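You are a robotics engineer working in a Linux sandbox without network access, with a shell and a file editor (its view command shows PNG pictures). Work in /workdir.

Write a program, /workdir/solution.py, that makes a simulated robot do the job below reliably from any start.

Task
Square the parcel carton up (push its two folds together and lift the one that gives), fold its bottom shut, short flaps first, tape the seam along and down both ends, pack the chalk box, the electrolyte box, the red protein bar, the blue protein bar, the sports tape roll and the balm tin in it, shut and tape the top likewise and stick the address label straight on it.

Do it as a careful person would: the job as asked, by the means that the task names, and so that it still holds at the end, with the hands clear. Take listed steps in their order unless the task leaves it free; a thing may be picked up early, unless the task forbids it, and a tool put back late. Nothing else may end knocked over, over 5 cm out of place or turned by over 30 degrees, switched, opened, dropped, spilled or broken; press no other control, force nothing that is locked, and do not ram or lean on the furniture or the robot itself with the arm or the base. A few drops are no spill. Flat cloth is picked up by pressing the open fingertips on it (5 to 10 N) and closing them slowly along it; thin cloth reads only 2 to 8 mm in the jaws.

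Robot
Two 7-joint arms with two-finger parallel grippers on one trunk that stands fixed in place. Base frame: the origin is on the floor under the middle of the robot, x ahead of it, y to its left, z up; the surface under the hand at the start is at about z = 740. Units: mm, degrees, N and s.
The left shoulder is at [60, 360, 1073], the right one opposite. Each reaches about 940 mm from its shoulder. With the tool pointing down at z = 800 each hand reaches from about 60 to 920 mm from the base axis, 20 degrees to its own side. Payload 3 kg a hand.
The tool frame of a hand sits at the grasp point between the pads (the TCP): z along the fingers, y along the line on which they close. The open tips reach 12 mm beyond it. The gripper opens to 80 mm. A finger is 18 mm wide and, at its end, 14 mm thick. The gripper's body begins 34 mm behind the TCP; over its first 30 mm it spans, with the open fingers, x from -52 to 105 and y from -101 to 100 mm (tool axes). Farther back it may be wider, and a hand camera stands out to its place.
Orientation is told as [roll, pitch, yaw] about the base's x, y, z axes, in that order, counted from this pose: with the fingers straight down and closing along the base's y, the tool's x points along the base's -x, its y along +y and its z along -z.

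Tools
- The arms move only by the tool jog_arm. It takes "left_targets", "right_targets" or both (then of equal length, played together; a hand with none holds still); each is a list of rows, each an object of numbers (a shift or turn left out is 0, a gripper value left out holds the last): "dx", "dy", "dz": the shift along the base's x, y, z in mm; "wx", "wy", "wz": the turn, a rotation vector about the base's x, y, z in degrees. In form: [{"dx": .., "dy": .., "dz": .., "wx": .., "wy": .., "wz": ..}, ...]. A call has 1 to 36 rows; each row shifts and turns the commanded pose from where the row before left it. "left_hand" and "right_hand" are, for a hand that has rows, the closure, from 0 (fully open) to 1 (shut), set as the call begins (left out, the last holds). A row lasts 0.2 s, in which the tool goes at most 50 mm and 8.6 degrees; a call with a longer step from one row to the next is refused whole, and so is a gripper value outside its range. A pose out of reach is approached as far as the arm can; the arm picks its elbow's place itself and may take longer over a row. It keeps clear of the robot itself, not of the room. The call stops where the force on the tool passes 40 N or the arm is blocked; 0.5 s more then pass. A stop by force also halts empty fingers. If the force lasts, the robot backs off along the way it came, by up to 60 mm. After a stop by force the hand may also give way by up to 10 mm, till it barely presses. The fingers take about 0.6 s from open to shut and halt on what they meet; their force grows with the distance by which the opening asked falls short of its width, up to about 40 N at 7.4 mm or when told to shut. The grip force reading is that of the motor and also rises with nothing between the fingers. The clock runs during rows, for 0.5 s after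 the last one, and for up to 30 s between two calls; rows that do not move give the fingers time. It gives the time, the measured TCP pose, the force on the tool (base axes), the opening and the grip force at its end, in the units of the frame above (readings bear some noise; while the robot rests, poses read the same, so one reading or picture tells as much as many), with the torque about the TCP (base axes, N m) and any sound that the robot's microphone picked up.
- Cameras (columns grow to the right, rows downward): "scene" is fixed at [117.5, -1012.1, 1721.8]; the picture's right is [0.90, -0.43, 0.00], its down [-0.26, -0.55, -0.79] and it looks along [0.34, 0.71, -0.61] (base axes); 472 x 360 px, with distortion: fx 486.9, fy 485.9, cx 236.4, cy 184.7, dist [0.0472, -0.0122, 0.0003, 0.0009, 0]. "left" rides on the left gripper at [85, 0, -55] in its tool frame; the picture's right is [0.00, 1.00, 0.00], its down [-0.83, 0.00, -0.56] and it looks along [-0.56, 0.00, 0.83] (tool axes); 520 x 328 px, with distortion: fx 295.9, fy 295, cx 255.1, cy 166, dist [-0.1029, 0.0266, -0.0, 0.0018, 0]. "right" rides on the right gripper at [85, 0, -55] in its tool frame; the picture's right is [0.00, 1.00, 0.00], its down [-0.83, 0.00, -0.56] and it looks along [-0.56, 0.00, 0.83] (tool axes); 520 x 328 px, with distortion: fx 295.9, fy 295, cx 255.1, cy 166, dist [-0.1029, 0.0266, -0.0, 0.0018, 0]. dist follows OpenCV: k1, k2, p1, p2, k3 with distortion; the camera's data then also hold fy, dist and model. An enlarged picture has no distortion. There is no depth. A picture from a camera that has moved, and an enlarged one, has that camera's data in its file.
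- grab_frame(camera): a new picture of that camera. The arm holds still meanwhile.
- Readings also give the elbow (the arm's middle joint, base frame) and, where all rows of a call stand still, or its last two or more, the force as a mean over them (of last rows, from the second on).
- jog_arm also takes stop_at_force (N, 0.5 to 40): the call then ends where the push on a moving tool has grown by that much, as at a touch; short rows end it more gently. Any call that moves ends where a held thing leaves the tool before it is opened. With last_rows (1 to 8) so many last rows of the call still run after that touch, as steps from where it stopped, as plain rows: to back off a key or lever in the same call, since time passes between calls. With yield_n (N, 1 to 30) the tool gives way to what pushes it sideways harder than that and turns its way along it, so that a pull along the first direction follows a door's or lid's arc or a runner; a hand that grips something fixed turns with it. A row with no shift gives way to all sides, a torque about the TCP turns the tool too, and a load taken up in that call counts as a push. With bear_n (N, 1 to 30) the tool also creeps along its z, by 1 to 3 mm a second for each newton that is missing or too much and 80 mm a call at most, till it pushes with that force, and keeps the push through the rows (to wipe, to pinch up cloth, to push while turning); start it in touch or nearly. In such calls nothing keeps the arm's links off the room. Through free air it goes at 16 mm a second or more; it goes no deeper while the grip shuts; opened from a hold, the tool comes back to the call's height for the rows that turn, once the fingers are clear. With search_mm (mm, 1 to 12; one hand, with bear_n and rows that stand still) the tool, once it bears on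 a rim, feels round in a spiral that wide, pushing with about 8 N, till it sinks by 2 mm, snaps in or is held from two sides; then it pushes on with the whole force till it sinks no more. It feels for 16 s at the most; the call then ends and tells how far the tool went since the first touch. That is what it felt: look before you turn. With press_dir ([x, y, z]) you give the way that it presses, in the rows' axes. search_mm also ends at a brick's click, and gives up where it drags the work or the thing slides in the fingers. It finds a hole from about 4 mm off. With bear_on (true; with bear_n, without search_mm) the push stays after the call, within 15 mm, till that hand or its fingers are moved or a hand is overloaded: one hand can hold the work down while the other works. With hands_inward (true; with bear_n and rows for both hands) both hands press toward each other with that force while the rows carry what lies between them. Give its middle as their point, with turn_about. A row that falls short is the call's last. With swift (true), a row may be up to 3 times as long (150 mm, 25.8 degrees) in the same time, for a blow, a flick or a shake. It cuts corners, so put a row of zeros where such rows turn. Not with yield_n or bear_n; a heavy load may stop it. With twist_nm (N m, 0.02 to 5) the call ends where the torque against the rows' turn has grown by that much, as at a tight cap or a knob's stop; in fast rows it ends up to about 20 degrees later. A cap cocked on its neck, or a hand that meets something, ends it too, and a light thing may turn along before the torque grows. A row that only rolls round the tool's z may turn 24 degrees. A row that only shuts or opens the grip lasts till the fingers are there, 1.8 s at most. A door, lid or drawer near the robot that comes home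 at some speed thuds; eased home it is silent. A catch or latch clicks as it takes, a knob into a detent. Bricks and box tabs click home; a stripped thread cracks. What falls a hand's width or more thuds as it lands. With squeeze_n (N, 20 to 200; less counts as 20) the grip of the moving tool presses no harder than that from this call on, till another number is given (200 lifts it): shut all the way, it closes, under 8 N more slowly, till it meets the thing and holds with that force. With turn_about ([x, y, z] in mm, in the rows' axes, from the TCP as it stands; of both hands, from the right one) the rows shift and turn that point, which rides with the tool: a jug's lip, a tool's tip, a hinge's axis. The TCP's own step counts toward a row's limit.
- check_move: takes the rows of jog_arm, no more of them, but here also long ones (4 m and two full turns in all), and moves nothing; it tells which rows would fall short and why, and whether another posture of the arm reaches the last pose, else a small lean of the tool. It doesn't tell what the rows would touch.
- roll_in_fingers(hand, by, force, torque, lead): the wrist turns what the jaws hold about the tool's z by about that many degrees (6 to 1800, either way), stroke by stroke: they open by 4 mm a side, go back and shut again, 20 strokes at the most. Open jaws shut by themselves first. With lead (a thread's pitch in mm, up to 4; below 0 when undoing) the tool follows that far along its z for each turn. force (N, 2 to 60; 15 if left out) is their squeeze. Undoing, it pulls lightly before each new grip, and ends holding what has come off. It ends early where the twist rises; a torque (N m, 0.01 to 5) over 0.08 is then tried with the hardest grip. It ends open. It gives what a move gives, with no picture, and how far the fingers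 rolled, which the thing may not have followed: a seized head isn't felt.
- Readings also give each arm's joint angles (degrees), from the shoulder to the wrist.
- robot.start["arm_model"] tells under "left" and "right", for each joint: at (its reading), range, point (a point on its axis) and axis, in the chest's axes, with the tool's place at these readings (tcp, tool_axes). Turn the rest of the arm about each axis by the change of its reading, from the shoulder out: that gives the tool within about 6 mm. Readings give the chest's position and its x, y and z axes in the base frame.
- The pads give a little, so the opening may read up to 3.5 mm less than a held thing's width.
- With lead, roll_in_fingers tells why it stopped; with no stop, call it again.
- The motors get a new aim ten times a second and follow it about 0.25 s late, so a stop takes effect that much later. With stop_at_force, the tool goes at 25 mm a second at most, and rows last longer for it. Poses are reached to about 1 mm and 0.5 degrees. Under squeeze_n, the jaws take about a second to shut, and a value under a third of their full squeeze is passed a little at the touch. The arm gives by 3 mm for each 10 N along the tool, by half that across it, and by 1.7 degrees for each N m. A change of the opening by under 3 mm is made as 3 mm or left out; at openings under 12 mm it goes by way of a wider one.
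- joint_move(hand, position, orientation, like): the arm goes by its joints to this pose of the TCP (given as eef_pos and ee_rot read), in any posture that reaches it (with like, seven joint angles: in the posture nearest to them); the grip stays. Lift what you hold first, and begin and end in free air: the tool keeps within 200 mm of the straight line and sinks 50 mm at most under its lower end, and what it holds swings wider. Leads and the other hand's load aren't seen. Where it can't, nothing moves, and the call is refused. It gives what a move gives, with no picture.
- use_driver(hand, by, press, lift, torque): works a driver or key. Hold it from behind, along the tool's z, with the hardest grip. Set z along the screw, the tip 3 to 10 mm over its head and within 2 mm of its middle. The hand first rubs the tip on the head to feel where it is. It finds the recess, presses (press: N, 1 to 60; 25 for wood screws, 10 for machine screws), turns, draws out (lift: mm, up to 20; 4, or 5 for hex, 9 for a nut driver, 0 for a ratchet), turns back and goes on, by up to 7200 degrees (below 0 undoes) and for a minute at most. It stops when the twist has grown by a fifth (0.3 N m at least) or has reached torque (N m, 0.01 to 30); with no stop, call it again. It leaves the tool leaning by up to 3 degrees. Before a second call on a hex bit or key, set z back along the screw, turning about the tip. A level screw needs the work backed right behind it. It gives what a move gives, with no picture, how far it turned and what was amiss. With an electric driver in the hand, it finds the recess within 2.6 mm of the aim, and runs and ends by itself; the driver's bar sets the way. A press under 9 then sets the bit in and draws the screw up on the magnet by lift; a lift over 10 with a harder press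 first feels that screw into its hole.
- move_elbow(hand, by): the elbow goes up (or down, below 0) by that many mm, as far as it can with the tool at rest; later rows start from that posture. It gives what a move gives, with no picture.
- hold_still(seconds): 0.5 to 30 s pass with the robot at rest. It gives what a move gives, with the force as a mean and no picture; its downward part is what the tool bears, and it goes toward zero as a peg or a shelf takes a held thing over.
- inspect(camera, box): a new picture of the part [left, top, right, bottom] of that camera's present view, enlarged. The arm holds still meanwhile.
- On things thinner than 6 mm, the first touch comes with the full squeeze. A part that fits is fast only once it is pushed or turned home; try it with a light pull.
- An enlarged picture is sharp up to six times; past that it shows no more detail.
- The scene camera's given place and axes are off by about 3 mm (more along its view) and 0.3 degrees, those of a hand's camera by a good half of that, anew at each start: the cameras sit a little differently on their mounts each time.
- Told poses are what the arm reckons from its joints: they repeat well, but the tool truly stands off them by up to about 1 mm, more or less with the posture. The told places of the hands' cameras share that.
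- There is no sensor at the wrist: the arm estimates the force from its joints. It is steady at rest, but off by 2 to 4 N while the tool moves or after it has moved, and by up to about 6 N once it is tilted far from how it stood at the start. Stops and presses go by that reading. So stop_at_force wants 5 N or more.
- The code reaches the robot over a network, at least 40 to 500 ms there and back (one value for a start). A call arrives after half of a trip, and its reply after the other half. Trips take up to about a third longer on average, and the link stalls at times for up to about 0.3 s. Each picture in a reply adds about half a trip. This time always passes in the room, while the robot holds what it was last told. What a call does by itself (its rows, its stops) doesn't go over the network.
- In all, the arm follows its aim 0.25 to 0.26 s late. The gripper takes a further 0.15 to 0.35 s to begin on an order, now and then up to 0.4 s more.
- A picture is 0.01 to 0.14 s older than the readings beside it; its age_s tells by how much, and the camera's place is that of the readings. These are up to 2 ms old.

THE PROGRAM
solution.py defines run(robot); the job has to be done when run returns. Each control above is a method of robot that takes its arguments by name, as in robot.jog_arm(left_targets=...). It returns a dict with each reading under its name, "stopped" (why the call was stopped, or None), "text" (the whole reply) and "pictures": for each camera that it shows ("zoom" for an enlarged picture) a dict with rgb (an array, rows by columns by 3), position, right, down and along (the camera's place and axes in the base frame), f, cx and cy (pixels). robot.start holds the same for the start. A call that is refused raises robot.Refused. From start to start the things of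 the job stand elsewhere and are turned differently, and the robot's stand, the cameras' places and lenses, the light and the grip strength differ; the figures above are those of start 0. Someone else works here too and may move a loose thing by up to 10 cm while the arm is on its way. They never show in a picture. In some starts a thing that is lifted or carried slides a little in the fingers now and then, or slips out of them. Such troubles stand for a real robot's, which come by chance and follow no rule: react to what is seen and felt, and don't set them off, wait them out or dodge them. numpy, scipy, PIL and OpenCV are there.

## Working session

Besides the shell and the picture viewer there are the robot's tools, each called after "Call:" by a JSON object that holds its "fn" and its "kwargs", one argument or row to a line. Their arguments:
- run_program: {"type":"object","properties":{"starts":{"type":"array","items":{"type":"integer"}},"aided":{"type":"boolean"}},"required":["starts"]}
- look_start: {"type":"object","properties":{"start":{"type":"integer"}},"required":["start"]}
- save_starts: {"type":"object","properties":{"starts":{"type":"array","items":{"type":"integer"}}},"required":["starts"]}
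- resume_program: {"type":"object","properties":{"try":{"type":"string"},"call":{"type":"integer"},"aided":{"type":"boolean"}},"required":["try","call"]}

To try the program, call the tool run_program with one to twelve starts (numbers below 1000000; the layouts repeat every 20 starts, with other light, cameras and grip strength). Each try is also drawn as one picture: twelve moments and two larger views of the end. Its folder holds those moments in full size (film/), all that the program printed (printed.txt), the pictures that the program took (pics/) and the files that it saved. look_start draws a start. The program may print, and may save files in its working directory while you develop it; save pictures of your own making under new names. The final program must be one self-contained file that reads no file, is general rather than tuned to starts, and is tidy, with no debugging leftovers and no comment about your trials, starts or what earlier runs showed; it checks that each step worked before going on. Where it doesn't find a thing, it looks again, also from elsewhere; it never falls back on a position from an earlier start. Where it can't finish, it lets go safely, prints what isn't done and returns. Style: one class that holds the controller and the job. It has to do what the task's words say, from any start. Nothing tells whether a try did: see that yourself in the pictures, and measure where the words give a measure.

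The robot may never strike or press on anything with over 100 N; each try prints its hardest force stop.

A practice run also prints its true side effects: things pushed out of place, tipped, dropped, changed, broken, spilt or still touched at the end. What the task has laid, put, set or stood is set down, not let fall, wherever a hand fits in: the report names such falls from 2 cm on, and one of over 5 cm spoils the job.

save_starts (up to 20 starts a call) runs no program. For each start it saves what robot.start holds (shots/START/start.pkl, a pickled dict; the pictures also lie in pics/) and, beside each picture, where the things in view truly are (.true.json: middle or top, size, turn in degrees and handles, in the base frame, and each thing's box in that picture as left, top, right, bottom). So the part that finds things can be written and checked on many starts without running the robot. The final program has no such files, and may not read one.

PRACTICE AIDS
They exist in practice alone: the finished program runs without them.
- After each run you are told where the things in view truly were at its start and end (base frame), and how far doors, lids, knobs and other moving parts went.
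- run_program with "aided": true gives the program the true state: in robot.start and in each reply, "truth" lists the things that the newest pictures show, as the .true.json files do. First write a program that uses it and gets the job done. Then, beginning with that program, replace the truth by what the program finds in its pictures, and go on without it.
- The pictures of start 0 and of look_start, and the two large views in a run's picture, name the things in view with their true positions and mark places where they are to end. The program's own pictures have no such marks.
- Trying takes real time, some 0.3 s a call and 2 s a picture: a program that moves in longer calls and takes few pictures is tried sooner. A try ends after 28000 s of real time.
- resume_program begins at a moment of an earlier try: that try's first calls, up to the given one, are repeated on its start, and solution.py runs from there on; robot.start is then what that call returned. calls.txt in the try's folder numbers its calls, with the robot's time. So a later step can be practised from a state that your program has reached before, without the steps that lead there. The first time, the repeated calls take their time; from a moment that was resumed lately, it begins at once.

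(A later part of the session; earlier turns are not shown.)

```bash
cd /workdir && sed -n 1,400p src/d_job.py
```

```text
class Packer:
    """Drives the robot through the job."""

    def __init__(self, robot):
        self.robot = robot
        self.last = robot.start
        chest = np.array(self.last["chest position"], float)
        self.arms = {h: read_arm(self.last["arm_model"][h], chest) for h in HANDS}
        self.aim = {h: self.pose(h) for h in HANDS}         # where each hand was last told to go
        self.loads = {}                                     # what each hand carries
        self.dropped = set()                                # the items that may have got into the carton
        self.fallen = set()                                 # what has slipped out and has not been seen since
        self.cameras = {}
        self.things = dict(THINGS)
        self.poses = {}                                     # where each thing on the table was seen last
        self.site = BEST_SITE                               # where the carton is worked on
        self.corners = None                                 # of the table
        self.gun_home = None                                # where the gun belongs, while it is away from there
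        self.gun_seat = None                                # where it was lifted last
        self.taped = False                                  # whether a strip is laid and has yet to be checked

    def steps(self):
        return [("find the things", self.survey),
                ("make room", self.make_room),
                ("open the carton", self.open_up),
                ("square it", self.square_up),
                ("fold the bottom shut", partial(self.fold, ON_LEGS)),
                ("tape the bottom", partial(self.seal, ON_LEGS)),
                ("keep the room free", self.make_room),
                ("turn the carton over", self.turn_over),
                *[("pack the " + name, partial(self.pack, name)) for name in ITEMS],
                ("fold the top shut", partial(self.fold, UPRIGHT)),
                ("tape the top", partial(self.seal, UPRIGHT)),
                ("take the label", self.take_label),
                ("stick the label on", self.stick_label),
                ("put the tape gun back", self.return_gun)]

    def run(self):
        steps = self.steps()
        for k, (what, step) in enumerate(steps):
            self.trace("== " + what)
            for last_try in (False, False, False, True):
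                try:
                    step()
                    break
                except (Trouble, self.robot.Refused) as why:
                    print(f"Trouble in trying to {what}: {why}")
                    self.trouble()
                    self.get_clear(last_try)
            else:
                return print("Not done: " + ", ".join(what for what, _ in steps[k:]) + ".")
        print("The parcel is packed, taped and labelled.")

    def get_clear(self, for_good):
        """Draws the hands back and sets their loads down, so that a step can begin anew; the label is kept till last."""
        def unload(hand):
            if self.holds(hand) and (for_good or self.loads[hand].name != "label"):
                self.put_back(hand)

        for clear in (self.back_off, unload, self.park):
            for hand in reversed(HANDS):
                try:
                    clear(hand)
                except (Trouble, self.robot.Refused) as why:
                    print(f"The {hand} hand does not get clear: {why}")

    # ---- moving ----

    def pose(self, hand):
        turn = Rotation.from_euler("xyz", self.last[hand + "_ee_rot"], degrees=True)
        return np.array(self.last[hand + "_eef_pos"], float), turn.as_matrix() @ DOWN

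    def opening(self, hand):
        return float(self.last[hand + "_opening"])

    def joints(self, hand):
        return np.radians(self.last[hand + "_joint angles"])

    def move(self, step=45, turn=8, jaws=None, may_stop=False, **options):
        """Takes the hands through lists of poses together; jaws gives openings in mm. Tells why it stopped, if so."""
        ways = {h: options.pop(h) for h in HANDS if h in options}
        ways = {h: way if isinstance(way, list) else [way] for h, way in ways.items()}
        paths = {h: [self.aim[h]] for h in ways}
        for k in range(max(map(len, ways.values()))):
            goals = {h: way[min(k, len(way) - 1)] for h, way in ways.items()}
            n = max(between(paths[h][-1], goals[h], step, turn) for h in ways)
            for h in ways:
                paths[h] += blend(paths[h][-1], goals[h], n)
        for h, opening in (jaws or {}).items():
            options[h + "_hand"] = float(np.clip(1 - opening / 80, 0, 1))
        for k in range(0, len(next(iter(paths.values()))) - 1, 36):
            for h, path in paths.items():
                options[h + "_targets"] = [self.row(a, b) for a, b in zip(path[k:k + 36], path[k + 1:k + 37])]
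            self.last = self.robot.jog_arm(**options)
            short = [line for line in self.last["text"].splitlines() if "out of reach" in line or "would meet" in line]
            why = self.last["stopped"] or "".join(short)
            if why:
                self.aim.update({h: self.pose(h) for h in ways})
                if may_stop:
                    return why
                raise Trouble(why)
        self.aim.update({h: path[-1] for h, path in paths.items()})
        return None

    @staticmethod
    def row(a, b):
        turn = Rotation.from_matrix(b[1] @ a[1].T).as_rotvec(degrees=True)
        return dict(zip(("dx", "dy", "dz", "wx", "wy", "wz"), map(float, np.r_[b[0] - a[0], turn])))

    def nudge(self, hand, by, **options):
        return self.move(**{hand: shifted(self.aim[hand], by)}, **options)

    def set_jaws(self, hand, opening, rows=4, **options):
        """Opens or shuts the jaws, waits for them and gives their opening."""
        self.move(**{hand: [self.aim[hand]] * rows}, jaws={hand: opening}, **options)
        return self.opening(hand)

    def wait(self, seconds):
        self.last = self.robot.hold_still(seconds=float(seconds))

    def room(self, points, *ignored):
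        """How far points keep from the things on the table."""
        gaps = [distance(points, self.things[name].bodies, pose)
                for name, pose in self.poses.items() if name not in ignored]
        return np.min([np.full(points.shape[:-1], 1e3), *gaps], axis=0)

    def hand_room(self, hand, pose, opening, *ignored):
        points = np.vstack([pose[0] + hull(opening) @ pose[1].T, wrist(pose, self.arms[hand].points[0])])
        return self.room(points, *ignored).min()

    def raised(self, hand, pose, height):
        """A pose that much higher and, where the arm would have to fold tightly, farther from the shoulder."""
        wrist = (pose[0] - 210 * pose[1][:, 2] - self.arms[hand].points[0]) * (1, 1, 0)
        outward = max(0, 360 - np.linalg.norm(wrist)) * np.interp(height, [45, 130], [0, 1])
        return shifted(pose, Z * height + unit(wrist) * outward)

    def other_arm(self, hand):
        other = HANDS[hand == "left"]
        return skeleton(self.arms[other], self.joints(other)[None])[0]

    def plan(self, hand, path, like=None):
        if like is None:
            return best_posture(self.arms[hand], path, self.joints(hand), self.other_arm(hand), False)
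        return best_posture(self.arms[hand], path, np.radians(like), self.other_arm(hand)[2:6], True)

    def outline(self, hand):
        """Points on a hand and on its load, in the tool's axes."""
        return np.vstack([hull(self.opening(hand)), *[self.loads[h].points for h in self.loads if h == hand]])

    def clearance(self, hand, q):
        """How far a hand and its load keep, in each posture, from the things on the table and from the arms."""
        tcp, R = forward(self.arms[hand], q)[:2]
        points = tcp[:, None] + self.outline(hand) @ R.transpose(0, 2, 1)
        limbs = np.vstack([self.other_arm(hand), skeleton(self.arms[hand], q[:1])[0, 2:6]])
        arms = cKDTree(limbs).query(points)[0] - 70
        return np.min([points[..., 2] - TABLE - 40, self.room(points), arms], axis=0).min(1)

    def detour(self, hand, start, goal):
        """Postures that lead from start to goal, with a bulge where the even way would graze something."""
        arm, rng = self.arms[hand], np.random.default_rng(0)
        wanted = min(35, *self.clearance(hand, np.array([start, goal]))) - 5

        def spare(bulges):
            vias = [np.clip(start + (goal - start) * k + bulges, arm.low + 0.1, arm.high - 0.1) for k in (0.2, 0.8)]
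            stops = [start + 0 * bulges, *vias, goal + 0 * bulges]
            q = np.concatenate([np.linspace(a, b, n) for a, b, n in zip(stops, stops[1:], (6, 14, 6))])
            return self.clearance(hand, q.reshape(-1, 7)).reshape(len(q), -1).min(0), np.stack(vias, 1)

        best = np.zeros((1, 7))
        if spare(best)[0][0] > wanted:
            return [goal]
        for spread in (0.3, 0.2, 0.1):
            bulges = np.vstack([best, best + rng.normal(0, spread, (60, 7))])
            room, vias = spare(bulges)
            k = np.argmax(np.minimum(room, wanted) - 15 * np.linalg.norm(bulges, axis=1))
            best = bulges[k:k + 1]
        if room[k] < wanted - 10: self.trace("swing%d" % room[k])
        return [*vias[k], goal]

    def swing(self, hand, path, like=None, jog=False):
        """Goes through free air to the first pose of a path, in a posture that suits the whole path."""
        if not jog and between(self.aim[hand], path[0], 15, 8) > 1:
            room, posture = self.plan(hand, path, like)
            self.planned(hand, room, path)
            for stop in self.detour(hand, self.joints(hand), posture):
                self.turn_joints(hand, stop)
        self.move(**{hand: path[0]})

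    def turn_joints(self, hand, goal, halvings=3):
        """Moves the joints evenly to a posture; a way that the robot finds too curved is taken in parts."""
        tcp, R = forward(self.arms[hand], goal[None])[:2]
        try:
            self.last = self.robot.joint_move(
                hand=hand, position=tcp[0].tolist(), like=np.degrees(goal).tolist(),
                orientation=Rotation.from_matrix(R[0] @ DOWN).as_euler("xyz", degrees=True).tolist())
        except self.robot.Refused as why:
            if not halvings:
                raise Trouble(str(why))
            self.turn_joints(hand, (self.joints(hand) + goal) / 2, halvings - 1)
            return self.turn_joints(hand, goal, halvings - 1)
        self.aim[hand] = self.pose(hand)
        if self.last["stopped"]:
            raise Trouble(self.last["stopped"])

    def park(self, *hands):
        """Takes hands aside, to where they watch the carton."""
        for hand in hands:
            side = 1 if hand == "left" else -1
            self.swing(hand, [viewpoint(self.site + Z * 150, level(-70 * side), 48, 560)], PARK_POSTURE)

    def back_off(self, hand):
        """Draws a hand back and up from where it works; what it does not carry, it lets go."""
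        self.aim[hand] = self.pose(hand)
        self.set_jaws(hand, 0 if hand in self.loads else max(40, self.opening(hand)), may_stop=True)
        if self.aim[hand][0][2] < TABLE + 330:
            self.nudge(hand, -50 * self.aim[hand][1][:, 2] + Z * 10, step=10, may_stop=True)
            self.nudge(hand, Z * 90, step=20, may_stop=True)

    # ---- carrying ----

    def lift(self, hand, name, grip, points, width):
        """Lifts the thing of this width that a hand has gripped; the points outline it in its own axes."""
        seat = self.poses[name]
        self.loads[hand] = Load(name, seat, grip, (placed(points, seat) - grip[0]) @ grip[1], width)
        if not self.holds(hand):
            raise Trouble(f"the {name} is not in the fingers")
        del self.poses[name]
        self.move(**{hand: shifted(grip, Z * 30)}, step=6)
        self.move(**{hand: [self.raised(hand, grip, h) for h in (60, 150)]}, step=20)

    def holds(self, hand):
        """Tells if a hand has a load; one that has slipped out is to be looked for below the hand."""
        if hand in self.loads and abs(self.opening(hand) - self.loads[hand].width) > 6:
            load = self.loads.pop(hand)
            self.poses[load.name] = load.seat + (self.pose(hand)[0] - load.grip[0]) * (1, 1, 0)
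            self.fallen.add(load.name)
        return hand in self.loads

    def release(self, hand, opening):
        self.set_jaws(hand, min(80, opening), squeeze_n=200)
        del self.loads[hand]

    def put_back(self, hand, seat=None):
        """Sets what a hand carries down where it was taken, or else at a pose."""
        load = self.loads[hand]
        seat = load.seat if seat is None else seat
        grip = moved(load.grip, load.seat, seat)
        self.swing(hand, [self.raised(hand, grip, h) for h in (140, 45, 0)])
        self.move(**{hand: [shifted(grip, Z * 60), shifted(grip, Z * 25)]}, step=25)
        self.move(**{hand: shifted(grip, -Z * 2)}, step=3, stop_at_force=12, may_stop=True)
        self.release(hand, load.width + 30)
        self.poses[load.name] = seat
        self.move(**{hand: shifted(grip, Z * 45)}, step=12)
        self.move(**{hand: self.raised(hand, grip, 130)})

    def drag(self, hand, name, press, shift):
        """Presses a hand's fingertips on a thing and slides that over the table."""
        self.swing(hand, [shifted(press, Z * 60), press, shifted(press, shift)])
        self.move(**{hand: shifted(press, Z * 20)}, step=20)
        self.move(**{hand: press}, step=3)
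        self.trace("pressed")
        self.move(**{hand: shifted(press, shift)}, step=5)
        self.trace("slid")
        self.nudge(hand, Z * 50, step=10)
        self.poses[name] = self.poses[name] + shift

    def drag_carton(self, along, height, shift):
        centre, length, _ = self.place("carton")
        self.set_jaws("left", 66)
        self.drag("left", "carton", (centre + length * along + Z * (height + 12), lean(length * np.sign(-length[1]), 0)),
                  shift)

    # ---- looking ----

    def snap(self, hand):
        return self.robot.grab_frame(camera=hand)["pictures"][hand]

    def look(self, hand):
        return sort_colours(self.snap(hand), self.cameras[hand], self.pose(hand), self.opening(hand))

    def place(self, name):
        """A thing's middle on the table, the direction of its length, and the direction to the right of that."""
        x, y, yaw = self.poses[name][:3]
        return vec(x, y, TABLE), level(yaw), level(yaw - 90)

    def expect(self, thing, *shape, at=None):
        """Notes the form that the carton should have now and, if it was moved, its middle and yaw."""
        pose = self.poses["carton"][:3] if at is None else (*at[0][:2], at[1])
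        self.things["carton"], self.poses["carton"] = thing, vec(*pose, *shape)

    def sight(self, name, views, rigid=True):
        """Looks for a thing in views, first where it was seen last; notes its pose and tells if it was found."""
        forms = FORMS[name] if name in self.fallen else [self.things[name]]
        tracked = name in self.poses and name not in self.fallen
        nearby = (*fit(views, forms[0], self.poses[name], rigid), forms[0]) if tracked else (0, None, forms[0])
        matches = [nearby] if nearby[0] >= forms[0].least else [
            (quality, pose, form) for form in forms for view in views for quality, pose in search(view, form)
            if self.room(sight_line(view, pose), name).min() > 0]
        self.seen(name, matches + [nearby], views)
        matches = [match for match in matches if match[0] >= match[2].least]
        if name in ITEMS and nearby[0] > 0.55 and self.is_at(name, nearby[1]):     # dim in the hand's shadow
            matches.append(nearby)
        if matches:
            _, self.poses[name], self.things[name] = max(matches, key=lambda match: match[0])
            self.fallen.discard(name)
        return bool(matches)

    def find(self, name, *hands, rigid=True):
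        """Looks for a thing from where these hands are, and if need be with the last of them from elsewhere."""
        if name not in self.fallen and self.sight(name, [self.look(h) for h in hands], rigid):
            return
        hand = hands[-1]
        side = 1 if hand == "left" else -1
        spots = [self.place(name)[0]] if name in self.poses else []
        for spot in spots + [vec(x, y * side, TABLE) for y in (330, 100, 520, -80) for x in (680, 450, 820)]:
            pose = viewpoint(spot, X, np.interp(spot[0], [450, 900], [5, 30]), 500)
            if self.plan(hand, [pose])[0] > 8:
                self.swing(hand, [pose])
                if self.sight(name, [self.look(hand)], rigid):
                    return
        raise Trouble(f"the {name} is not to be found")

    def is_at(self, name, pose):
        return abs(self.poses[name] - pose)[:3].max() < 12

    def sightings(self, name, *hands):
        """Gives a thing's place, to go toward, again and again till a look from there shows that it has stayed."""
        for _ in range(5):
            before = self.poses[name]
            yield self.place(name)
            self.find(name, *hands)
            if self.is_at(name, before):
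                yield self.place(name)
                return
        raise Trouble(f"the {name} does not stay in one place")

    def approach(self, hand, name, grasp):
        """Brings a hand close over a thing and gives its grip; begins anew if the thing moves.

        grasp() picks the grip and the poses that are to follow it.
        """
        for trust in (False, True, True):
            for _ in self.sightings(name, hand):
                seat, (grip, *onward) = self.poses[name], grasp()
                self.swing(hand, [self.raised(hand, grip, h) for h in (130, 45, 0)] + onward)
            self.move(**{hand: shifted(grip, Z * 45)}, stop_at_force=14)
            if (self.sight(name, [self.look(hand)]) or trust) and self.is_at(name, seat):
                return moved(grip, seat, self.poses[name])
            self.move(**{hand: self.raised(hand, grip, 130)})
        raise Trouble(f"the {name} does not stay in one place")

    def watch(self):
        """Has both hands stand back and look at the carton; gives the numbers of its shape."""
        self.park(*HANDS)
        self.find("carton", *HANDS, rigid=False)
        return self.poses["carton"][3:]

    def survey(self):
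        """Looks the table over, calibrates the hands' cameras, finds all things and chooses where to work."""
        shots = {h: [] for h in HANDS}
        for spots in SURVEY:
            self.move(**{h: viewpoint(vec(*spot, TABLE), X, np.interp(spot[0], [450, 900], [5, 25]), 560)
                         for h, spot in zip(HANDS, spots)}, jaws=dict(left=80, right=80))
            for h in HANDS:
                shots[h].append((self.snap(h), self.pose(h)))
        self.cameras = {h: calibrate([picture for picture, _ in shots[h]]) for h in HANDS}
        views = [sort_colours(picture, self.cameras[h], pose, 80) for h in HANDS for picture, pose in shots[h]]
        for name in ("carton", "tape gun", "leaflet", "label", *reversed(ITEMS)):
            if not self.sight(name, views) and name != "leaflet":
                self.find(name, "left" if name in ITEMS else "right")
        self.corners = table_corners(views)
        self.choose_site()

    # ---- after a fall ----

    def recover(self, hand, name):
        """Finds a thing that has slipped out of a hand and, if it has landed badly, lays it right."""
        for _ in range(4):
            if name in self.fallen:
                self.set_jaws(hand, 80)
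                self.find(name, hand)
            if self.things[name] is OVERTURNED:
                self.flip_gun()
            elif self.things[name].shape is not THINGS[name].shape:
                self.topple(hand, name)
            elif name == "tape gun" and self.gun_grip(self.poses[name])[0] < -4:
                self.free_gun()
            else:
                return
            self.fallen.add(name)
        raise Trouble(f"the {name} does not come to lie the right way")

    def topple(self, hand, name):
        """Pushes over a thing that stands on its edge, toward the side that has more room."""
        def stroke(toward, camera_behind):
            start = centre + along * ahead - toward * (width + 22) + Z * (height + 2), lean(toward, 0, camera_behind)
            return [self.raised(hand, start, 130), start, shifted(start, toward * (width + 22 + 0.4 * height))]

        def merit(how):
```

```bash
cd /workdir && sed -n 400,780p src/d_job.py
```

```text
        def merit(how):
            landing = placed(np.vstack(self.things[name].shape()) * (1, 1, 0.3), self.poses[name]) + how[0] * height
            return (min(20, self.plan(hand, stroke(*how))[0]) + min(10, self.hand_room(hand, stroke(*how)[1], 0, name))
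                    + min(10, self.room(landing, name).min(), (landing[:, :2] - self.corners[0]).min()))

        ahead, _, _, width, _, height, _ = self.things[name].bodies[0]
        self.set_jaws(hand, 0)
        for centre, along, across in self.sightings(name, hand):
            way = stroke(*max([(side * across, behind) for side in (1, -1) for behind in (True, False)], key=merit))
            self.swing(hand, way)
        self.move(**{hand: shifted(way[1], Z * 50)})
        self.move(**{hand: way[1:]}, step=8, stop_at_force=14)
        self.trace("toppled")
        self.nudge(hand, Z * 45)

    def flip_gun(self):
        """Lifts the overturned gun by the end of its handle, so that it hangs, and lays it down on its other side."""
        def way(behind, sense):
            pose, seat = self.poses["tape gun"], self.gun_seat
            grip = placed((-135, 17.5, 29), pose), lean(level(pose[2]), 25, behind)
            foot, u = placed((153, -17.5, 0), seat), level(seat[2])
            arc = [(foot - u * 288 * cos(a) + Z * (288 * sin(a) + 29 * cos(a) + max(0, a - 70)), lean(u, 25, not behind))
                   for a in range(90, -1, -15)]
            halfway = level(pose[2] + (seat[2] - pose[2] + 180) % 360 / 2 - 180 * sense)
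            hanging = [self.raised("right", grip, 350), shifted(arc[0], Z * 70)]
            return [grip, shifted(grip, Z * 45), hanging[0],
                    ((hanging[0][0] + hanging[1][0]) / 2, lean(halfway, 0, behind)), hanging[1], *arc]

        def grasp():
            how[:] = max([(behind, sense) for behind in (True, False) for sense in (0, 1)],
                         key=lambda choice: self.plan("right", way(*choice))[0])
            return way(*how)

        how = []
        self.set_jaws("right", 60)
        self.move(right=self.approach("right", "tape gun", grasp), step=10, stop_at_force=14)
        if not 15 < self.set_jaws("right", 0, 7, squeeze_n=20) < 28:
            raise Trouble("the tape gun is not in the fingers")
        self.fallen.add("tape gun")
        self.move(right=way(*how)[1:3], step=15)
        self.trace("hangs")
        self.move(right=way(*how)[3:6], step=20, turn=5)
        self.trace("turned")
        self.move(right=way(*how)[6:], step=12)
        self.trace("laid")
        self.poses["tape gun"] = self.gun_seat
        self.set_jaws("right", 60, squeeze_n=200)
        self.nudge("right", Z * 60)

    # ---- making room ----

    def choose_site(self):
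        """Picks the place for the carton that suits the arms best and has the least in its way."""
        sites = np.array([(x, y, TABLE) for x in range(440, 620, 5) for y in range(-130, 100, 5)])
        room = self.room(sites[:, None] + WORK_ROOM @ rot(Z, SEAM).T, "carton", "tape gun", *ITEMS).min(1)
        loose = sum(np.interp(leeway(name, self.poses[name], sites), [-1, 0, 12], [-weight, -3, 0])
                    for name, weight in {"tape gun": 16, **dict.fromkeys(ITEMS, 8)}.items())
        x, y = sites.T[:2]
        reach = np.min([x - 475, 0.35 * (x - 520) - 18 - y, 600 - x - 0.5 * y, x - self.corners[0, 0] - 140], axis=0)
        score = (4 * room.clip(None, 4) + room.clip(None, 15) + loose + 4 * reach.clip(None, 0)
                 - 0.002 * ((sites - BEST_SITE) ** 2).sum(1))
        self.site = sites[np.argmax(score)]
        self.trace("site %s room %d reach %d" % (self.site[:2], room[np.argmax(score)], reach[np.argmax(score)]))

    def make_room(self):
        """Sets aside what lies in the way of the work."""
        for hand, name in [("right", "tape gun")] + [("left", name) for name in ITEMS]:
            self.recover(hand, name)
            if leeway(name, self.poses[name], self.site[None])[0] < 0:
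                if name in ITEMS:
                    self.pick(name)
                else:
                    self.take_gun()
                self.put_back(hand, self.free_spot(hand))
                self.trace("aside %s %s" % (name, self.poses[name].round()))

    def free_spot(self, hand):
        """The best pose for the thing that a hand carries: on the table, out of the way and within easy reach."""
        load, base = self.loads[hand], self.arms[hand].points[0]
        outline = (self.outline(hand) @ load.grip[1].T + load.grip[0] - (*load.seat[:2], TABLE)) @ rot(Z, load.seat[2])

        def merit(spot):
            points = placed(outline, spot)
            own = points[-len(load.points):, :2]
            room = min(self.room(points).min(), leeway(load.name, spot, self.site[None])[0],
                       (own - self.corners[0]).min() + 15, (self.corners[1] - own).min(), 35)
            return room - 0.001 * (np.linalg.norm((points[0] - base)[:2]) - 500) ** 2 - 0.05 * abs(spot[2] - load.seat[2])

        def ease(spot):
            grip = moved(load.grip, load.seat, spot)
            return merit(spot) + 2 * min(15, self.plan(hand, [self.raised(hand, grip, 140), grip])[0])

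        spots = [vec(x, base[1] + y, load.seat[2] + turn) for x in range(340, 860, 20) for y in range(-240, 241, 20)
                 for turn in ((0,) if load.name in ITEMS else (-60, -30, 0, 30))]
        best = max(sorted(spots, key=merit)[-12:], key=ease)
        self.trace("spot %.0f %.0f" % (merit(best), ease(best) - merit(best)), None)
        return best

    # ---- erecting the carton ----

    def open_up(self):
        if self.things["carton"] is LYING_TUBE and self.watch()[0] < 10:
            self.expect(FLAT)
        if self.things["carton"] is FLAT or self.poses["carton"][3] < 28:
            self.open_tube()
            if self.watch()[0] < 28:
                raise Trouble("it does not stay open")

    def square_up(self):
        if self.things["carton"] is LYING_TUBE:
            slant = self.poses["carton"][3]
            self.stand_up(0, 1.5 + 87 * sin(slant), 136, STANDING_TUBE, slant + 4)
        for _ in range(3):
            slant, = self.watch()
            if abs(slant - 89) < 6:
                return
            self.true_up(133 if slant < 90 else 60)
        raise Trouble("it does not stay square")

    def open_tube(self):
        """Pushes the folds together, lifts the right one and holds the tube open till the creases keep some set."""
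        first, = self.poses["carton"][3:] if len(self.poses["carton"]) > 3 else [2]

        def slide(angle):
            return 168 * (cos(first) - cos(min(angle, 75)))

        def left(angle, press):
            tilt = np.interp(angle, [42, 60, 75, 88], [0, 12, 29, 39])
            clear = np.interp(angle, [12, 30, 75, 88], [2.2, 4, 4, 14])
            under = max(0, clear + 18 * sin(tilt) - 5) * cos(angle) / sin(angle)
            along = slide(angle) + under - 12 * sin(tilt) - 9 * cos(tilt) + press
            return fold + e * along + Z * (clear + 12 * cos(tilt) + 9 * sin(tilt)), lean(e, tilt)

        def right(angle, press):
            edge = fold + e * (slide(angle) + 240 + 170 * cos(angle)) + Z * (170 * sin(angle) + 1.5)
            return edge + e * (9 - press) + Z * 9, lean(-e, 0)

        def over(height):
            """Both hands above the carton, a little inside its folds."""
            return dict(left=shifted(left(first, 20), Z * (8 + height + 30 * sin(first))),
                        right=shifted(right(first, 20), Z * (8 + height)))

        def squeeze(angles, presses):
            self.move(left=list(map(left, angles, presses)), right=list(map(right, angles, presses)))

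        def wanted_shift():
            """How far the flat carton is to go, off the robot's trunk and the gun, to leave room for the hands."""
            centre, e, across = self.place("carton")
            shifts = across * np.sign(across[0]) * max(0, 440 - centre[0]) - np.outer(range(0, 100, 3), e)
            right_fold = centre + e * 205 + np.outer(np.linspace(-135, 135, 19), across)
            gaps = distance(right_fold + shifts[:, None], THINGS["tape gun"].bodies, self.poses["tape gun"]).min(1)
            return shifts[np.argmax(gaps.clip(None, 35) - np.arange(len(gaps)))] * (first < 10)

        if np.linalg.norm(wanted_shift()) > 8:
            self.drag_carton(0, 5.5, wanted_shift())
        self.move(**{h: [self.aim[h]] * 3 for h in HANDS}, jaws=dict(left=64, right=6))
        for height in (170, 35):
            for centre, e, _ in self.sightings("carton", *HANDS):
                fold = centre - e * (120 + 85 * cos(first))
                for hand, pose in over(height).items():
                    self.swing(hand, [pose, over(0)[hand]], jog=height < 100)
        if np.linalg.norm(wanted_shift()) > 18:
            raise Trouble("the hands have no room at it")
        self.move(left=[over(5)["left"], shifted(over(5)["left"], -e * 27), left(first, -7)],
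                  right=[over(5)["right"], shifted(over(5)["right"], e * 27), right(first, -7)], step=4)
        self.expect(LYING_TUBE, 36, at=(fold + e * (slide(36) + 120 + 85 * cos(36)), heading(e)))
        angles = np.r_[2, 3, 4, 5, 6, 8, 10, 12, np.linspace(15, 75, 20), 78, 81].clip(first)
        presses = np.interp(angles, [6, 12, 25, 45], [13, 6, 3, 1.5])
        self.move(left=left(first, presses[0]), right=right(first, presses[0]), step=3)
        self.trace("squeezed")
        squeeze(angles[1:], presses[1:])
        self.trace("open")
        self.wait(24)
        squeeze(np.linspace(78, 45, 12), [-2] * 12)
        self.trace("back")
        self.nudge("left", -e * 45, step=4)
        self.move(left=shifted(self.aim["left"], Z * 200), right=shifted(self.aim["right"], Z * 130 + e * 15))

    def stand_up(self, ahead, rise, half, *form):
        """Pinches the upper long flap of the lying carton and turns it up, so that the carton stands at the site.

        The middle of its walls lies ahead of its outline's middle and rises above the table by these lengths,
        and half is how far it reaches beyond them, away from the robot. It ends in the given form.
        """
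        def path(skew, side):
            tool = frame(rot(Z, skew) @ -near, Z * side)
            middle = centre - near * ahead + Z * rise
            grip = middle + e * 35 + near * 112 + Z * (rise - 1.75)
            pinch = grip + Z * max(0, TABLE + 114 - grip[2]), tool
            poses = [shifted(pinch, Z * 150 - tool[:, 2] * 65), shifted(pinch, -tool[:, 2] * 65), pinch]
            for k in np.linspace(0, 1, 13):
                turn = rot(Z, wrap(SEAM - heading(-e)) * k * k) @ rot(-e, 90 * k)
                height = 70 + half * sin(90 * k) + rise * cos(90 * k)
                x, y, _ = middle + (self.site - middle) * k
                at = vec(max(x, self.site[0]), y, TABLE + height)
                poses.append((at + turn @ (grip - middle), turn @ tool))
            return poses + [shifted(poses[-1], -Z * 62)]

        centre, e, near = self.place("carton")
        hand, *how = max((("left", 0, 1), ("left", -15, 1), ("left", 0, -1), ("right", 15, 1), ("right", 0, -1)),
                         key=lambda c: self.plan(c[0], path(*c[1:]))[0])
        self.set_jaws(hand, 80)
        for centre, e, near in self.sightings("carton", hand, HANDS[hand == "left"]):
            way = path(*how)
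            self.swing(hand, way)
        self.move(**{hand: way[1]})
        self.move(**{hand: way[2]}, step=20)
        if not 1 < self.set_jaws(hand, 0) < 8:
            raise Trouble("the flap is not in the fingers")
        self.trace(hand + " pinched")
        self.move(**{hand: way[3:10]}, step=20, turn=5)
        self.expect(*form, at=(self.site, SEAM))
        self.move(**{hand: way[10:]}, step=20, turn=5)
        self.trace("turned")
        self.nudge(hand, -Z * 8, step=3)
        self.set_jaws(hand, 40)
        self.nudge(hand, Z * 50, step=25)
        self.nudge(hand, Z * 50, may_stop=True)
        self.trace("stands")

    def true_up(self, past):
        """Pinches both short flaps of the standing tube and shears it past square, so that it ends square."""
        def pinch(hand, angle, share):
            side = 1 if hand == "left" else -1
            along = rot(Z, wrap(SEAM - heading(s)) * share) @ s
            outward = side * rot(Z, angle - 90) @ along
            middle = centre + (self.site - centre) * share
            return middle + side * 120 * along + 1.5 * outward + Z * 252, frame(-Z, side * outward)

        self.move(**{h: [self.aim[h]] * 3 for h in HANDS}, jaws=dict(left=70, right=70))
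        for centre, s, _ in self.sightings("carton", *HANDS):
            slant = self.poses["carton"][3]
            for h in HANDS:
                self.swing(h, [shifted(pinch(h, slant, 0), Z * 90), pinch(h, slant, 0), pinch(h, past, 1)])
        self.move(**{h: pinch(h, slant, 0) for h in HANDS}, step=15)
        self.move(**{h: [self.aim[h]] * 4 for h in HANDS}, jaws=dict(left=0, right=0))
        self.trace("pinched")
        if all(1 < self.opening(h) < 8 for h in HANDS):
            self.move(**{h: [pinch(h, *at) for at in np.linspace((slant, 0), (past, 1), 24)] for h in HANDS}, step=10)
            self.wait(27 if past > 90 else 3)
            self.move(**{h: [pinch(h, a, 1) for a in np.linspace(past, 87, 12)] for h in HANDS}, step=10)
            self.expect(STANDING_TUBE, 87, at=(self.site, SEAM))
        self.move(**{h: [self.aim[h]] * 4 for h in HANDS}, jaws=dict(left=40, right=40))
        self.move(**{h: shifted(self.aim[h], Z * 80) for h in HANDS})
        self.trace("square")

    # ---- folding ----

    def fold(self, top):
        """Folds the upper end shut, short flaps first; the left hand stays on the long flaps."""
        if self.things["carton"] is not HALF_OPEN[top]:
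            self.expect(OPEN[top], 0, 0, 0, 0)
            self.watch()
            self.fold_short(top)
            self.expect(HALF_OPEN[top], 0, 0)
        self.fold_long(top, *self.watch())

    def fold_short(self, top):
        """Bends both short flaps in at once, well past level, and holds them there till they keep their set."""
        def pose(hand, angle, gap=0):
            inward = -s if hand == "left" else s
            z, outer = inward * sin(42) - Z * cos(42), Z * sin(angle) - inward * cos(angle)
            hinge = centre - inward * 121.5 + far * 22 + Z * (top - 6)
            spot = hinge + np.interp(angle, [0, 70, 135], [70, 58, 42]) * (Z * cos(angle) + inward * sin(angle))
            return touching(spot + (2 + gap) * outer, outer, frame(z, np.cross(z, -far)))

        angles = np.linspace(0, 125, 22)
        self.move(**{h: [self.aim[h]] * 3 for h in HANDS}, jaws=dict(left=0, right=0))
        for centre, s, far in self.sightings("carton", *HANDS):
            for h in HANDS:
                self.swing(h, [shifted(pose(h, 0, 70), Z * 100)] + [pose(h, a) for a in angles[::7]])
        self.move(**{h: [pose(h, 0, 70), pose(h, 0, 20)] for h in HANDS})
        self.move(**{h: [pose(h, a) for a in angles] for h in HANDS}, step=15)
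        self.trace("short")
        self.wait(20)
        self.move(left=shifted(self.aim["left"], Z * 170 + s * 80), right=shifted(self.aim["right"], Z * 170 - s * 80),
                  step=25)
        self.trace("shortoff")

    def astride(self, top, height):
        """The left hand's pose over both long flaps, near the left end of the seam."""
        centre, s, _ = self.place("carton")
        return centre + s * 85 + Z * (top + 14.7 + height), lean(-s, 25)

    def fold_long(self, top, near_angle, far_angle):
        """Holds the short flaps down, creases each long flap by its end and leaves the left hand holding all shut."""
        def hold(height):
            return centre + Z * (top + 7.5 + height), lean(-far, 24, False)

        def pinch(side, angle, out=0):
            turn = rot(s, -angle * side)
            return centre + far * 87 * side + Z * (top - 2) - s * (98 + out) + turn @ Z * 68, turn @ lean(s, 70, False)

        def crease(side, start, end):
            self.move(right=[pinch(side, angle) for angle in np.linspace(start, end, 8)[1:]], step=15)

        def grasp(side, angle):
            self.move(right=pinch(side, angle, 50), jaws=dict(right=44))
            self.move(right=pinch(side, angle), step=20)
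            if not 1 < self.set_jaws("right", 0) < 8:
                raise Trouble("the long flap is not in the fingers")

        def let_go(side, angle):
            self.set_jaws("right", 30)
            self.move(right=pinch(side, angle, 55), step=15)

        self.move(**{h: [self.aim[h]] * 3 for h in HANDS}, jaws=dict(left=80, right=44))
        for centre, s, far in self.sightings("carton", *HANDS):
            self.swing("left", [hold(130), hold(0), self.astride(top, 130), self.astride(top, 0)])
            self.swing("right", [shifted(pinch(-1, 0, 90), Z * 40), *[pinch(k, a) for k in (-1, 1) for a in (0, 68)]])
        grasp(-1, near_angle)
        if near_angle < 20:
            self.move(left=hold(45))
            self.move(left=hold(0), step=8)
            self.trace("hold")
            crease(-1, near_angle, 40)
            self.move(left=shifted(hold(60), s * 10 + far * 15))
        self.move(left=[shifted(hold(130), s * 60 + far * 20), self.astride(top, 130)])
        crease(-1, 40, 68)
        self.wait(15)
        crease(-1, 68, 40)
        let_go(-1, 40)
        self.poses["carton"][3] = 38
        self.trace("f1")
        grasp(1, far_angle)
        crease(1, far_angle, 68)
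        self.wait(5)
        crease(1, 68, 45)
        self.move(left=self.astride(top, 75))
        self.move(left=self.astride(top, 44), step=8)
        self.trace("f2")
        let_go(1, 45)
        self.press_shut(top)
        self.nudge("right", Z * 100 - s * 60)
        self.trace("shut")

    def press_shut(self, top):
        self.move(left=self.astride(top, 0), step=6, jaws=dict(left=66))
        self.move(left=self.astride(top, -7), step=3)
        self.expect(SHUT[top])

    # ---- taping ----

    def seal(self, top):
        """Tapes the seam, puts the gun down and checks the strip."""
        if not self.taped:
            self.recover("right", "tape gun")
            self.hold_shut(top)
            self.take_gun()
            self.tape(top)
            self.taped = True
            self.put_gun_away(top)
        self.taped = False
        self.check_tape(top)

    def hold_shut(self, top):
        """Sees that the left hand holds the long flaps down, and where the carton stands under it."""
        if self.pose("left")[0][2] > TABLE + top + 30:
            self.expect(HALF_OPEN[top], 60, 60)
            self.watch()
            self.set_jaws("left", 80)
            self.swing("left", [self.astride(top, 130), self.astride(top, 0)])
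            self.move(left=self.astride(top, 60), step=15)
            self.press_shut(top)
        centre, s, far = self.place("carton")
        self.swing("right", [viewpoint(centre + Z * top * 0.7, unit(s + far * 0.6), 35, 380)])
        self.find("carton", "left", "right")

    def put_gun_away(self, top):
        """Lays the gun down: where it belongs, if it is not in the way there or if the top is taped."""
        load, centre = self.loads["right"], self.place("carton")[0]
        aside = top == ON_LEGS and leeway("tape gun", self.gun_home, self.site[None])[0] < 0
        seat = self.free_spot("right") if aside else self.gun_home
        self.swing("right", [self.raised("right", moved(load.grip, load.seat, seat), h) for h in (200, 45, 0)])
        shifts = np.outer(range(0, 130, 10), Y)
        room = leeway("tape gun", seat, centre + shifts, OUTLINE, SHUT[top])
        if top == UPRIGHT and room[0] < 5:
            self.drag_carton(85, top - 6, shifts[np.argmax(room.clip(None, 15))])
        self.park("left")
        self.put_back("right", seat)
        if not aside:
```

```bash
cd /workdir && sed -n 780,1130p src/d_job.py
```

```text
        if not aside:
            self.gun_home = None

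    def return_gun(self):
        if self.gun_home is not None:
            self.take_gun()
            self.put_gun_away(UPRIGHT)

    def check_tape(self, top):
        """Sees that the carton stays shut, with tape all along its seam and down both ends."""
        centre, s, _ = self.place("carton")
        for hand, inward in zip(HANDS, (-s, s)):
            self.swing(hand, [viewpoint(centre + Z * top, inward, 50, 480)], PARK_POSTURE)
        views = [self.look(h) for h in HANDS]
        if not self.sight("carton", views):
            raise Trouble("the flaps do not stay shut")
        stations = np.array([(123, top - down) for down in (40, 30, 20, 10)] + [(a, top) for a in range(112, -1, -8)])
        contrast = [taped(view, stations * (side, 1), self.poses["carton"]) for view, side in zip(views, (1, -1))]
        self.trace("tape " + " | ".join(" ".join("%.0f" % (100 * x) for x in c) for c in contrast))
        if np.min(contrast) < 0.15:
            raise Trouble("the strip is not whole")

    def gun_grip(self, pose):
        """The room that the hand has at the gun in a pose, and its grip, which may be off the handle's middle."""
        grips = [(placed(GUN_GRIP + Y * off, pose), rot(Z, pose[2]) @ GUN_TOOL) for off in (0, 8, -8, 16, -16, 23, -23)]
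        return max([(min(6, self.hand_room("right", grip, 80, "tape gun")), grip) for grip in grips], key=lambda both: both[0])

    def free_gun(self):
        """Presses on the gun's hub and slides it to where the hand has room to take it."""
        def merit(shift):
            points = placed(GUN_HULL, pose + shift)
            return (self.gun_grip(pose + shift)[0] - 0.03 * np.linalg.norm(shift)
                    + min(10, self.room(points, "tape gun").min(), (points[:12, :2] - self.corners[0]).min()))

        pose = self.poses["tape gun"]
        shift = max((level(a) * d for a in range(0, 360, 20) for d in range(30, 151, 20)), key=merit)
        press = max([(placed((35, 8.5, 62), pose), lean(level(a), 0)) for a in range(0, 360, 20)], key=lambda at: min(
            15, self.hand_room("right", at, 30, "tape gun"), self.plan("right", [at, shifted(at, shift)])[0]))
        self.set_jaws("right", 30)
        self.drag("right", "tape gun", press, shift)

    def take_gun(self):
        """Lifts the tape gun by its handle, which comes to rest against the hand."""
        def off_middle(grip):
            return (grip[0] - placed(GUN_GRIP, self.poses["tape gun"])) * (1, 1, 0)

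        def grasp():
            grip = self.gun_grip(self.poses["tape gun"])[1]
            self.set_jaws("right", min(80, 50 + 2 * np.linalg.norm(off_middle(grip))), 2)
            return [grip]

        self.recover("right", "tape gun")
        grip = self.approach("right", "tape gun", grasp)
        self.move(right=grip, step=10, stop_at_force=14)
        self.set_jaws("right", 0, 6, squeeze_n=200)
        self.gun_seat = self.poses["tape gun"] = self.poses["tape gun"] + off_middle(grip)
        if self.gun_home is None:
            self.gun_home = self.gun_seat
        self.lift("right", "tape gun", grip, GUN_HULL, 22)
        self.trace("lifted", None)

    def roller_in_hand(self):
        """Where the gun's roller is, in the tool's axes; a look at the gun tells if it has slid in the fingers."""
        if not self.holds("right"):
            raise Trouble("the tape gun is not in the fingers")
        load = self.loads["right"]
        quality, seat = fit([carried(self.look("right"), self.pose("right"), load.grip)], THINGS[load.name], load.seat)
        self.trace("inhand %.2f %s" % (quality, (seat - load.seat).round(1)), "right")
        slid = (seat - load.seat) @ level(load.seat[2])
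        return (GUN_ROLLER - GUN_GRIP + X * slid * (quality > 0.85)) @ GUN_TOOL

    def tape(self, top):
        """Rolls the gun up the right end, along the seam and down the left end, and cuts the tape there.

        On the ends, the wrist twists on to press the roller; more and more, since the handle prises the jaws open.
        """
        centre, s, far = self.place("carton")

        def gun(along, height, slant, twist=0):
            u, v = s * sin(slant) - Z * cos(slant), -s * cos(slant) - Z * sin(slant)
            tool = np.column_stack([u, v, np.cross(u, v)]) @ GUN_TOOL
            return centre + s * along + Z * (top + height) - tool @ roller, rot(far, twist) @ tool

        def brace(height):
            return centre + far * 76 + s * 60 + Z * (top + 15 + height), lean(-far, 36)

        def roll(step, *stations):
            """Moves the roller on straight lines through (along, height, slant, twist) stations."""
            poses = []
            for station in stations:
                n = int(np.ceil(max(abs(vec(*station) - at) / (step, step, 3, 1.5)))) or 1
                poses += [gun(*p) for p in np.linspace(at, station, n + 1)[1:]]
                at[:] = station
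            self.move(right=poses)
            return self.last["right_wrist_force"][2]

        wall = 123.3 + 12
        at = vec(-wall - 40, 60, 12, 0)
        roller = (GUN_ROLLER - GUN_GRIP) @ GUN_TOOL
        self.swing("right", [gun(*at), gun(-wall, -50, 12, 8), gun(-wall, 12, 12), gun(0, 12, 0), gun(wall, 12, -48),
                             gun(wall, -50, -52, -12), gun(wall + 10, -50, -26)], TAPE_POSTURE)
        roller = self.roller_in_hand()
        roll(30, (-wall - 40, -50, 12, 0), (-wall - 8, -50, 12, 0))
        roll(3, (-wall, -50, 12, 0), (-wall, -50, 12, 6))
        self.trace("wall", None)
        roll(4, (-wall, -2, 12, 10.5))
        self.trace("up", None)
        free = roll(4, (-wall + 1, 5, 12, 7), (-wall + 2, 13, 12, 1), (-wall + 8, 16, 12, 0), (-wall + 20, 16, 12, 0))
        self.trace("over", None)
        height = next((h for h in np.arange(12, -6, -1.5) if roll(3, (-wall + 20, h, 12, 0)) > free + 6), None)
        if height is None:
            raise Trouble("the roller does not meet the top")
        roller, at[1] = roller + GUN_TOOL[0] * (height - 9), 9
        self.trace("felt %.1f" % height, None)
        roll(10, (-20, 8.5, 5, 0))
        self.trace("top", None)
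        self.move(left=shifted(self.astride(top, 70), s * 40))
        self.swing("left", [shifted(brace(70), s * 30), brace(0)], BRACE_POSTURE)
        self.move(left=brace(15))
        self.move(left=brace(-8), step=4)
        self.trace("brace", None)
        roll(10, (30, 8.5, -13, 0), (wall - 18, 6, -46, 0))
        self.trace("end", None)
        roll(4, (wall - 7, 8, -48, 0), (wall - 2, 3, -48, 0), (wall, -8, -47.5, -3), (wall, -15, -47.5, -6))
        self.trace("corner", None)
        roll(4, (wall, -50, -47.5, -18))
        self.trace("down", None)
        roll(4, (wall + 1, -50, -40, -13), (wall + 7, -50, -26, -9))
        self.trace("cut", None)
        roll(6, (wall + 22, -50, -30, -4))
        roll(30, (wall + 14, -5, -44, 0), (wall + 8, 26, -44, 0), (wall - 20, 32, -44, 0), (30, 50, -15, 0))
        self.trace("away", None)
        self.nudge("left", Z * 80 + far * 20)

    # ---- turning over ----

    def turn_over(self):
        if self.things["carton"] is SHUT[ON_LEGS]:
            self.tip_over()
        if self.things["carton"] is ON_ITS_SIDE:
            self.watch()
            self.stand_up(42, 88.5, 53, OPEN[UPRIGHT], 0, 0, 0, 0)
        self.watch()

    def tip_over(self):
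        """Clamps the carton by its end walls and lays it on its side, with the open end toward the robot."""
        def clamp(hand, share, gap, lift=0):
            """The right hand's open fingers turn the carton; a corner of the left hand's shut ones is the pivot."""
            swivel = rot(Z, wrap(SEAM - 5 - heading(s)) * share)
            along, turn = swivel @ s, swivel @ rot(s, 90 * share)
            middle = centre + (goal - centre) * share + Z * (136.5 * cos(90 * share) + 88.5 * sin(90 * share) + lift)
            axle = middle + turn @ (Z * 5 - far * 42)
            if hand == "left":
                return touching(axle + along * (123.3 + gap), along, rot(s, 42) @ lean(rot(Z, -7) @ -s, 48, False))
            return axle - along * (123.3 + 13.3 + gap), turn @ rot(s, -42) @ lean(s, 81, False)

        goal = self.site + level(SEAM - 95) * 42
        self.move(**{h: [self.aim[h]] * 3 for h in HANDS}, jaws=dict(left=0, right=50))
        for centre, s, far in self.sightings("carton", *HANDS):
            ways = {h: [clamp(h, k, -6, 12) for k in np.linspace(0, 1, 16)] for h in HANDS}
            for h in HANDS:
                self.swing(h, [clamp(h, 0, 50, 90)] + ways[h][::5])
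        self.move(**{h: [clamp(h, 0, 50), clamp(h, 0, 15)] for h in HANDS}, step=25)
        self.move(**{h: clamp(h, 0, -6) for h in HANDS}, step=3)
        self.trace("clamped")
        self.move(**{h: ways[h][:8] for h in HANDS}, step=15, turn=5)
        self.expect(ON_ITS_SIDE, at=(self.site, SEAM - 185))
        self.move(**{h: ways[h][8:] for h in HANDS}, step=15, turn=5)
        self.trace("tipped")
        self.move(**{h: clamp(h, 1, -6) for h in HANDS}, step=3)
        self.move(**{h: clamp(h, 1, 15) for h in HANDS}, step=4)
        self.move(**{h: clamp(h, 1, 60, 120) for h in HANDS}, step=25)
        self.trace("lies")

    # ---- packing ----

    def pack(self, name):
        if name in self.dropped and self.lies_inside(name):
            return self.poses.pop(name, None)
        if "left" not in self.loads:
            self.pick(name)
        self.dropped.add(name)
        self.put_in(name)
        if not self.lies_inside(name):
            raise Trouble("it is not to be seen in the carton")

    def lies_inside(self, name):
        """Looks into the carton from above and tells if an item's colour shows there."""
        centre, _, far = self.place("carton")
        self.swing("left", [viewpoint(centre + Z * 50, far, 3, 400)])
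        view = self.look("left")
        part = share(view, [block(200, 140, 20, 60)], self.poses["carton"], ITEMS[name].colour)
        self.inside(name, view, part)
        return part > 0.004

    def access(self, name, pose):
        """The room that the left hand has at an item, among the other things and beside the arm's own base."""
        return min(max(self.hand_room("left", grip, ITEMS[name].width + 26, name) for grip in grips(name, pose)),
                   np.linalg.norm((pose - self.arms["left"].points[0])[:2]) - 330)

    def pick(self, name):
        """Lifts an item by its narrow sides."""
        def merit(grip):
            return (3 * min(10, self.hand_room("left", grip, width + 26, name)) + 2 * grip[1][:, 0] @ self.aim["left"][1][:, 0]
                    + min(20, self.plan("left", [shifted(grip, Z * 45), grip])[0]))

        width = ITEMS[name].width
        if name not in self.poses:
            self.fallen.add(name)
        self.recover("left", name)
        for _ in range(2):
            if self.access(name, self.poses[name]) < 0:
                self.rake(name)
        self.set_jaws("left", width + 26)
        grip = self.approach("left", name, lambda: [max(grips(name, self.poses[name]), key=merit)])
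        self.trace("room %d" % self.hand_room("left", grip, width + 26, name), None)
        self.move(left=grip, step=10, stop_at_force=14)
        self.set_jaws("left", 0, 7, squeeze_n=20)
        self.lift("left", name, grip, THINGS[name].shape()[0], width - 1)

    def rake(self, name):
        """Draws an item over the table with the fingertips, if the hand then has more room to take it."""
        def stroke(shift):
            behind = ((outline - centre) @ unit(shift)).min() - 14
            start = centre + unit(shift) * behind + Z * 26, lean(-unit(shift), 30, False)
            return [self.raised("left", start, 130), shifted(start, Z * 45), start, shifted(start, shift)]

        def merit(shift):
            goal = (centre + shift)[:2]
            access = min(self.access(name, vec(*goal, yaw)) for yaw in (self.poses[name][2], heading(shift) + 90))
            room = min(self.room(outline + np.linspace(0.3, 1, 5)[:, None, None] * shift, name).min(),
                       *[self.hand_room("left", pose, 14, name) for pose in stroke(shift)[2:]],
                       (goal - self.corners[0]).min() - 45, (self.corners[1] - goal).min() - 45)
            return min(access, 20) + 2 * min(room, 8) - 0.03 * np.linalg.norm(shift)

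        self.set_jaws("left", 14)
        for centre, _, _ in self.sightings(name, "left"):
            outline = placed(THINGS[name].shape()[0], self.poses[name])
            shifts = sorted((level(a) * d for a in range(0, 360, 15) for d in range(40, 181, 20)), key=merit)
            shift = max(shifts[-8:], key=lambda by: merit(by) + 2 * min(10, self.plan("left", stroke(by))[0]))
            if merit(shift) < self.access(name, self.poses[name]) + 20:
                return
            self.swing("left", stroke(shift))
        self.trace("rake %s merit %d" % (shift.round(), merit(shift)), None)
        self.move(left=stroke(shift)[1])
        self.move(left=stroke(shift)[2], step=8, stop_at_force=12)
        self.move(left=stroke(shift)[3], step=8, stop_at_force=12, may_stop=True)
        self.nudge("left", Z * 60 - unit(shift) * 8, step=20)
        self.move(left=self.raised("left", self.aim["left"], 130))
        self.poses[name] = self.poses[name] + shift
        self.find(name, "left")

    def put_in(self, name):
        """Sets the item in the left hand down on its pile."""
        it = ITEMS[name]

        def at(height, inward=0):
            return centre + far * it.side * (it.reach - inward) + Z * height, lean(far * it.side, it.tilt)

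        low = it.floor + max(it.height - 4, 17) + 1.5
        for centre, s, far in self.sightings("carton", "right"):
            self.swing("left", [at(330), at(low)])
        if not self.holds("left"):
            raise Trouble("it is not in the fingers")
        self.move(left=at(225, 14))
        why = self.move(left=[at(168, 14), at(166), at(low)], step=8, stop_at_force=10, may_stop=True)
        self.trace("in %s %.1f" % (bool(why), self.pose("left")[0][2] - TABLE - low), "left")
        if self.pose("left")[0][2] > TABLE + low + 15:
            raise Trouble("it does not go down")
        self.release("left", it.width + 16)
        self.move(left=[at(168), at(230)], step=15)
        self.move(left=at(330))

    # ---- the label ----

    def take_label(self):
        """Pinches the label's free end and lifts it off the feeder."""
        def grasp(side, skew):
            tool = frame(d * cos(54) - Z * sin(54), Z * side) @ rot(Y, skew)
            return centre - d * 44 + Z * 81 - tool[:, 2] * 12, tool

        def way(how):
            return [shifted(grasp(*how), by) for by in (Z * 60 - d * 15, -d * 24, 0, Z * 105)]

        def merit(how):
            return (min(15, self.plan("right", way(how))[0]) + min(10, self.hand_room("right", way(how)[1], 36, "label"))
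                    - abs(how[1]) / 5)

        self.set_jaws("right", 36)
        centre, d, _ = self.place("label")
        how = max([(side, skew) for side in (1, -1) for skew in (0, 20, -20)], key=merit)
        for centre, d, _ in self.sightings("label", "right"):
            self.swing("right", way(how))
        self.move(right=way(how)[1], step=20)
        self.move(right=way(how)[2], step=8)
        self.set_jaws("right", 0)
        self.trace("label %d %d" % how, "right")
        self.move(right=way(how)[3], step=5)
        left_over = share(self.look("right"), THINGS["label"].shape(), self.poses["label"], "white")
        self.trace("peeled %.2f" % left_over, "right")
        if left_over > 0.5:
            raise Trouble("it stays on the feeder")
        self.loads["right"] = Load("label", self.poses["label"], grasp(*how), block(50, 50, 20, 110), 0)

    def stick_label(self):
        """Lays the label on the near flap, along the seam, presses it down all over and sees that it lies straight."""
        def hold(height):
            back = np.interp(height, [34, 50, 70, 85], [103, 98, 86, 73.5])
            load = self.loads["right"]
            tool = rot(far, 54 - 40) @ rot(Z, heading(s) - load.seat[2]) @ load.grip[1]
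            return middle + s * (52 - back) + Z * height + 12 * (s * cos(40) - Z * sin(40) - tool[:, 2]), tool

        def dab(along, height):
            return middle + s * along + Z * (14.9 + height), lean(-s, 30)

        self.set_jaws("left", 30)
        for centre, s, far in self.sightings("carton", "left"):
            middle = centre - far * 43.5 + Z * UPRIGHT
            if "right" in self.loads:
                self.swing("right", [hold(130), hold(34)])
            self.swing("left", [dab(130, 90), dab(45, 0), dab(-50, 0)])
        self.trace("over", "left")
        if "right" in self.loads:
            self.move(right=[hold(h) for h in (85, 70, 50, 34)], step=6)
            self.move(left=dab(42, 15))
            self.move(left=dab(42, -3), step=3)
            self.trace("press", "left")
            self.release("right", 16)
            self.nudge("right", -s * 32 + Z * 8, step=3)
            self.nudge("right", -s * 60 + Z * 80)
        for opening in (4, 30, 50):
            self.move(left=[dab(45, 8)] * 3, jaws=dict(left=opening), step=20)
            self.move(left=[dab(along, h) for along in np.linspace(45, -50, 7) for h in (5, 1, -3, -3, 5)], step=20)
        self.nudge("left", Z * 100 + s * 40)
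        self.watch()
        quality, pose = fit([self.look(h) for h in HANDS], STUCK_LABEL, vec(*middle[:2], heading(s)))
        self.trace("end q%.2f s %.1f far %.1f turn %.1f" % (quality, (pose - self.place("carton")[0]) @ s,
                   (pose - self.place("carton")[0]) @ far, pose[2] - self.poses["carton"][2]), "left")
        if quality < 0.8 or abs(wrap(pose[2] - self.poses["carton"][2], 180)) > 6:
            raise Trouble("it does not lie flat and straight")


def run(robot):
    Packer(robot).run()
```

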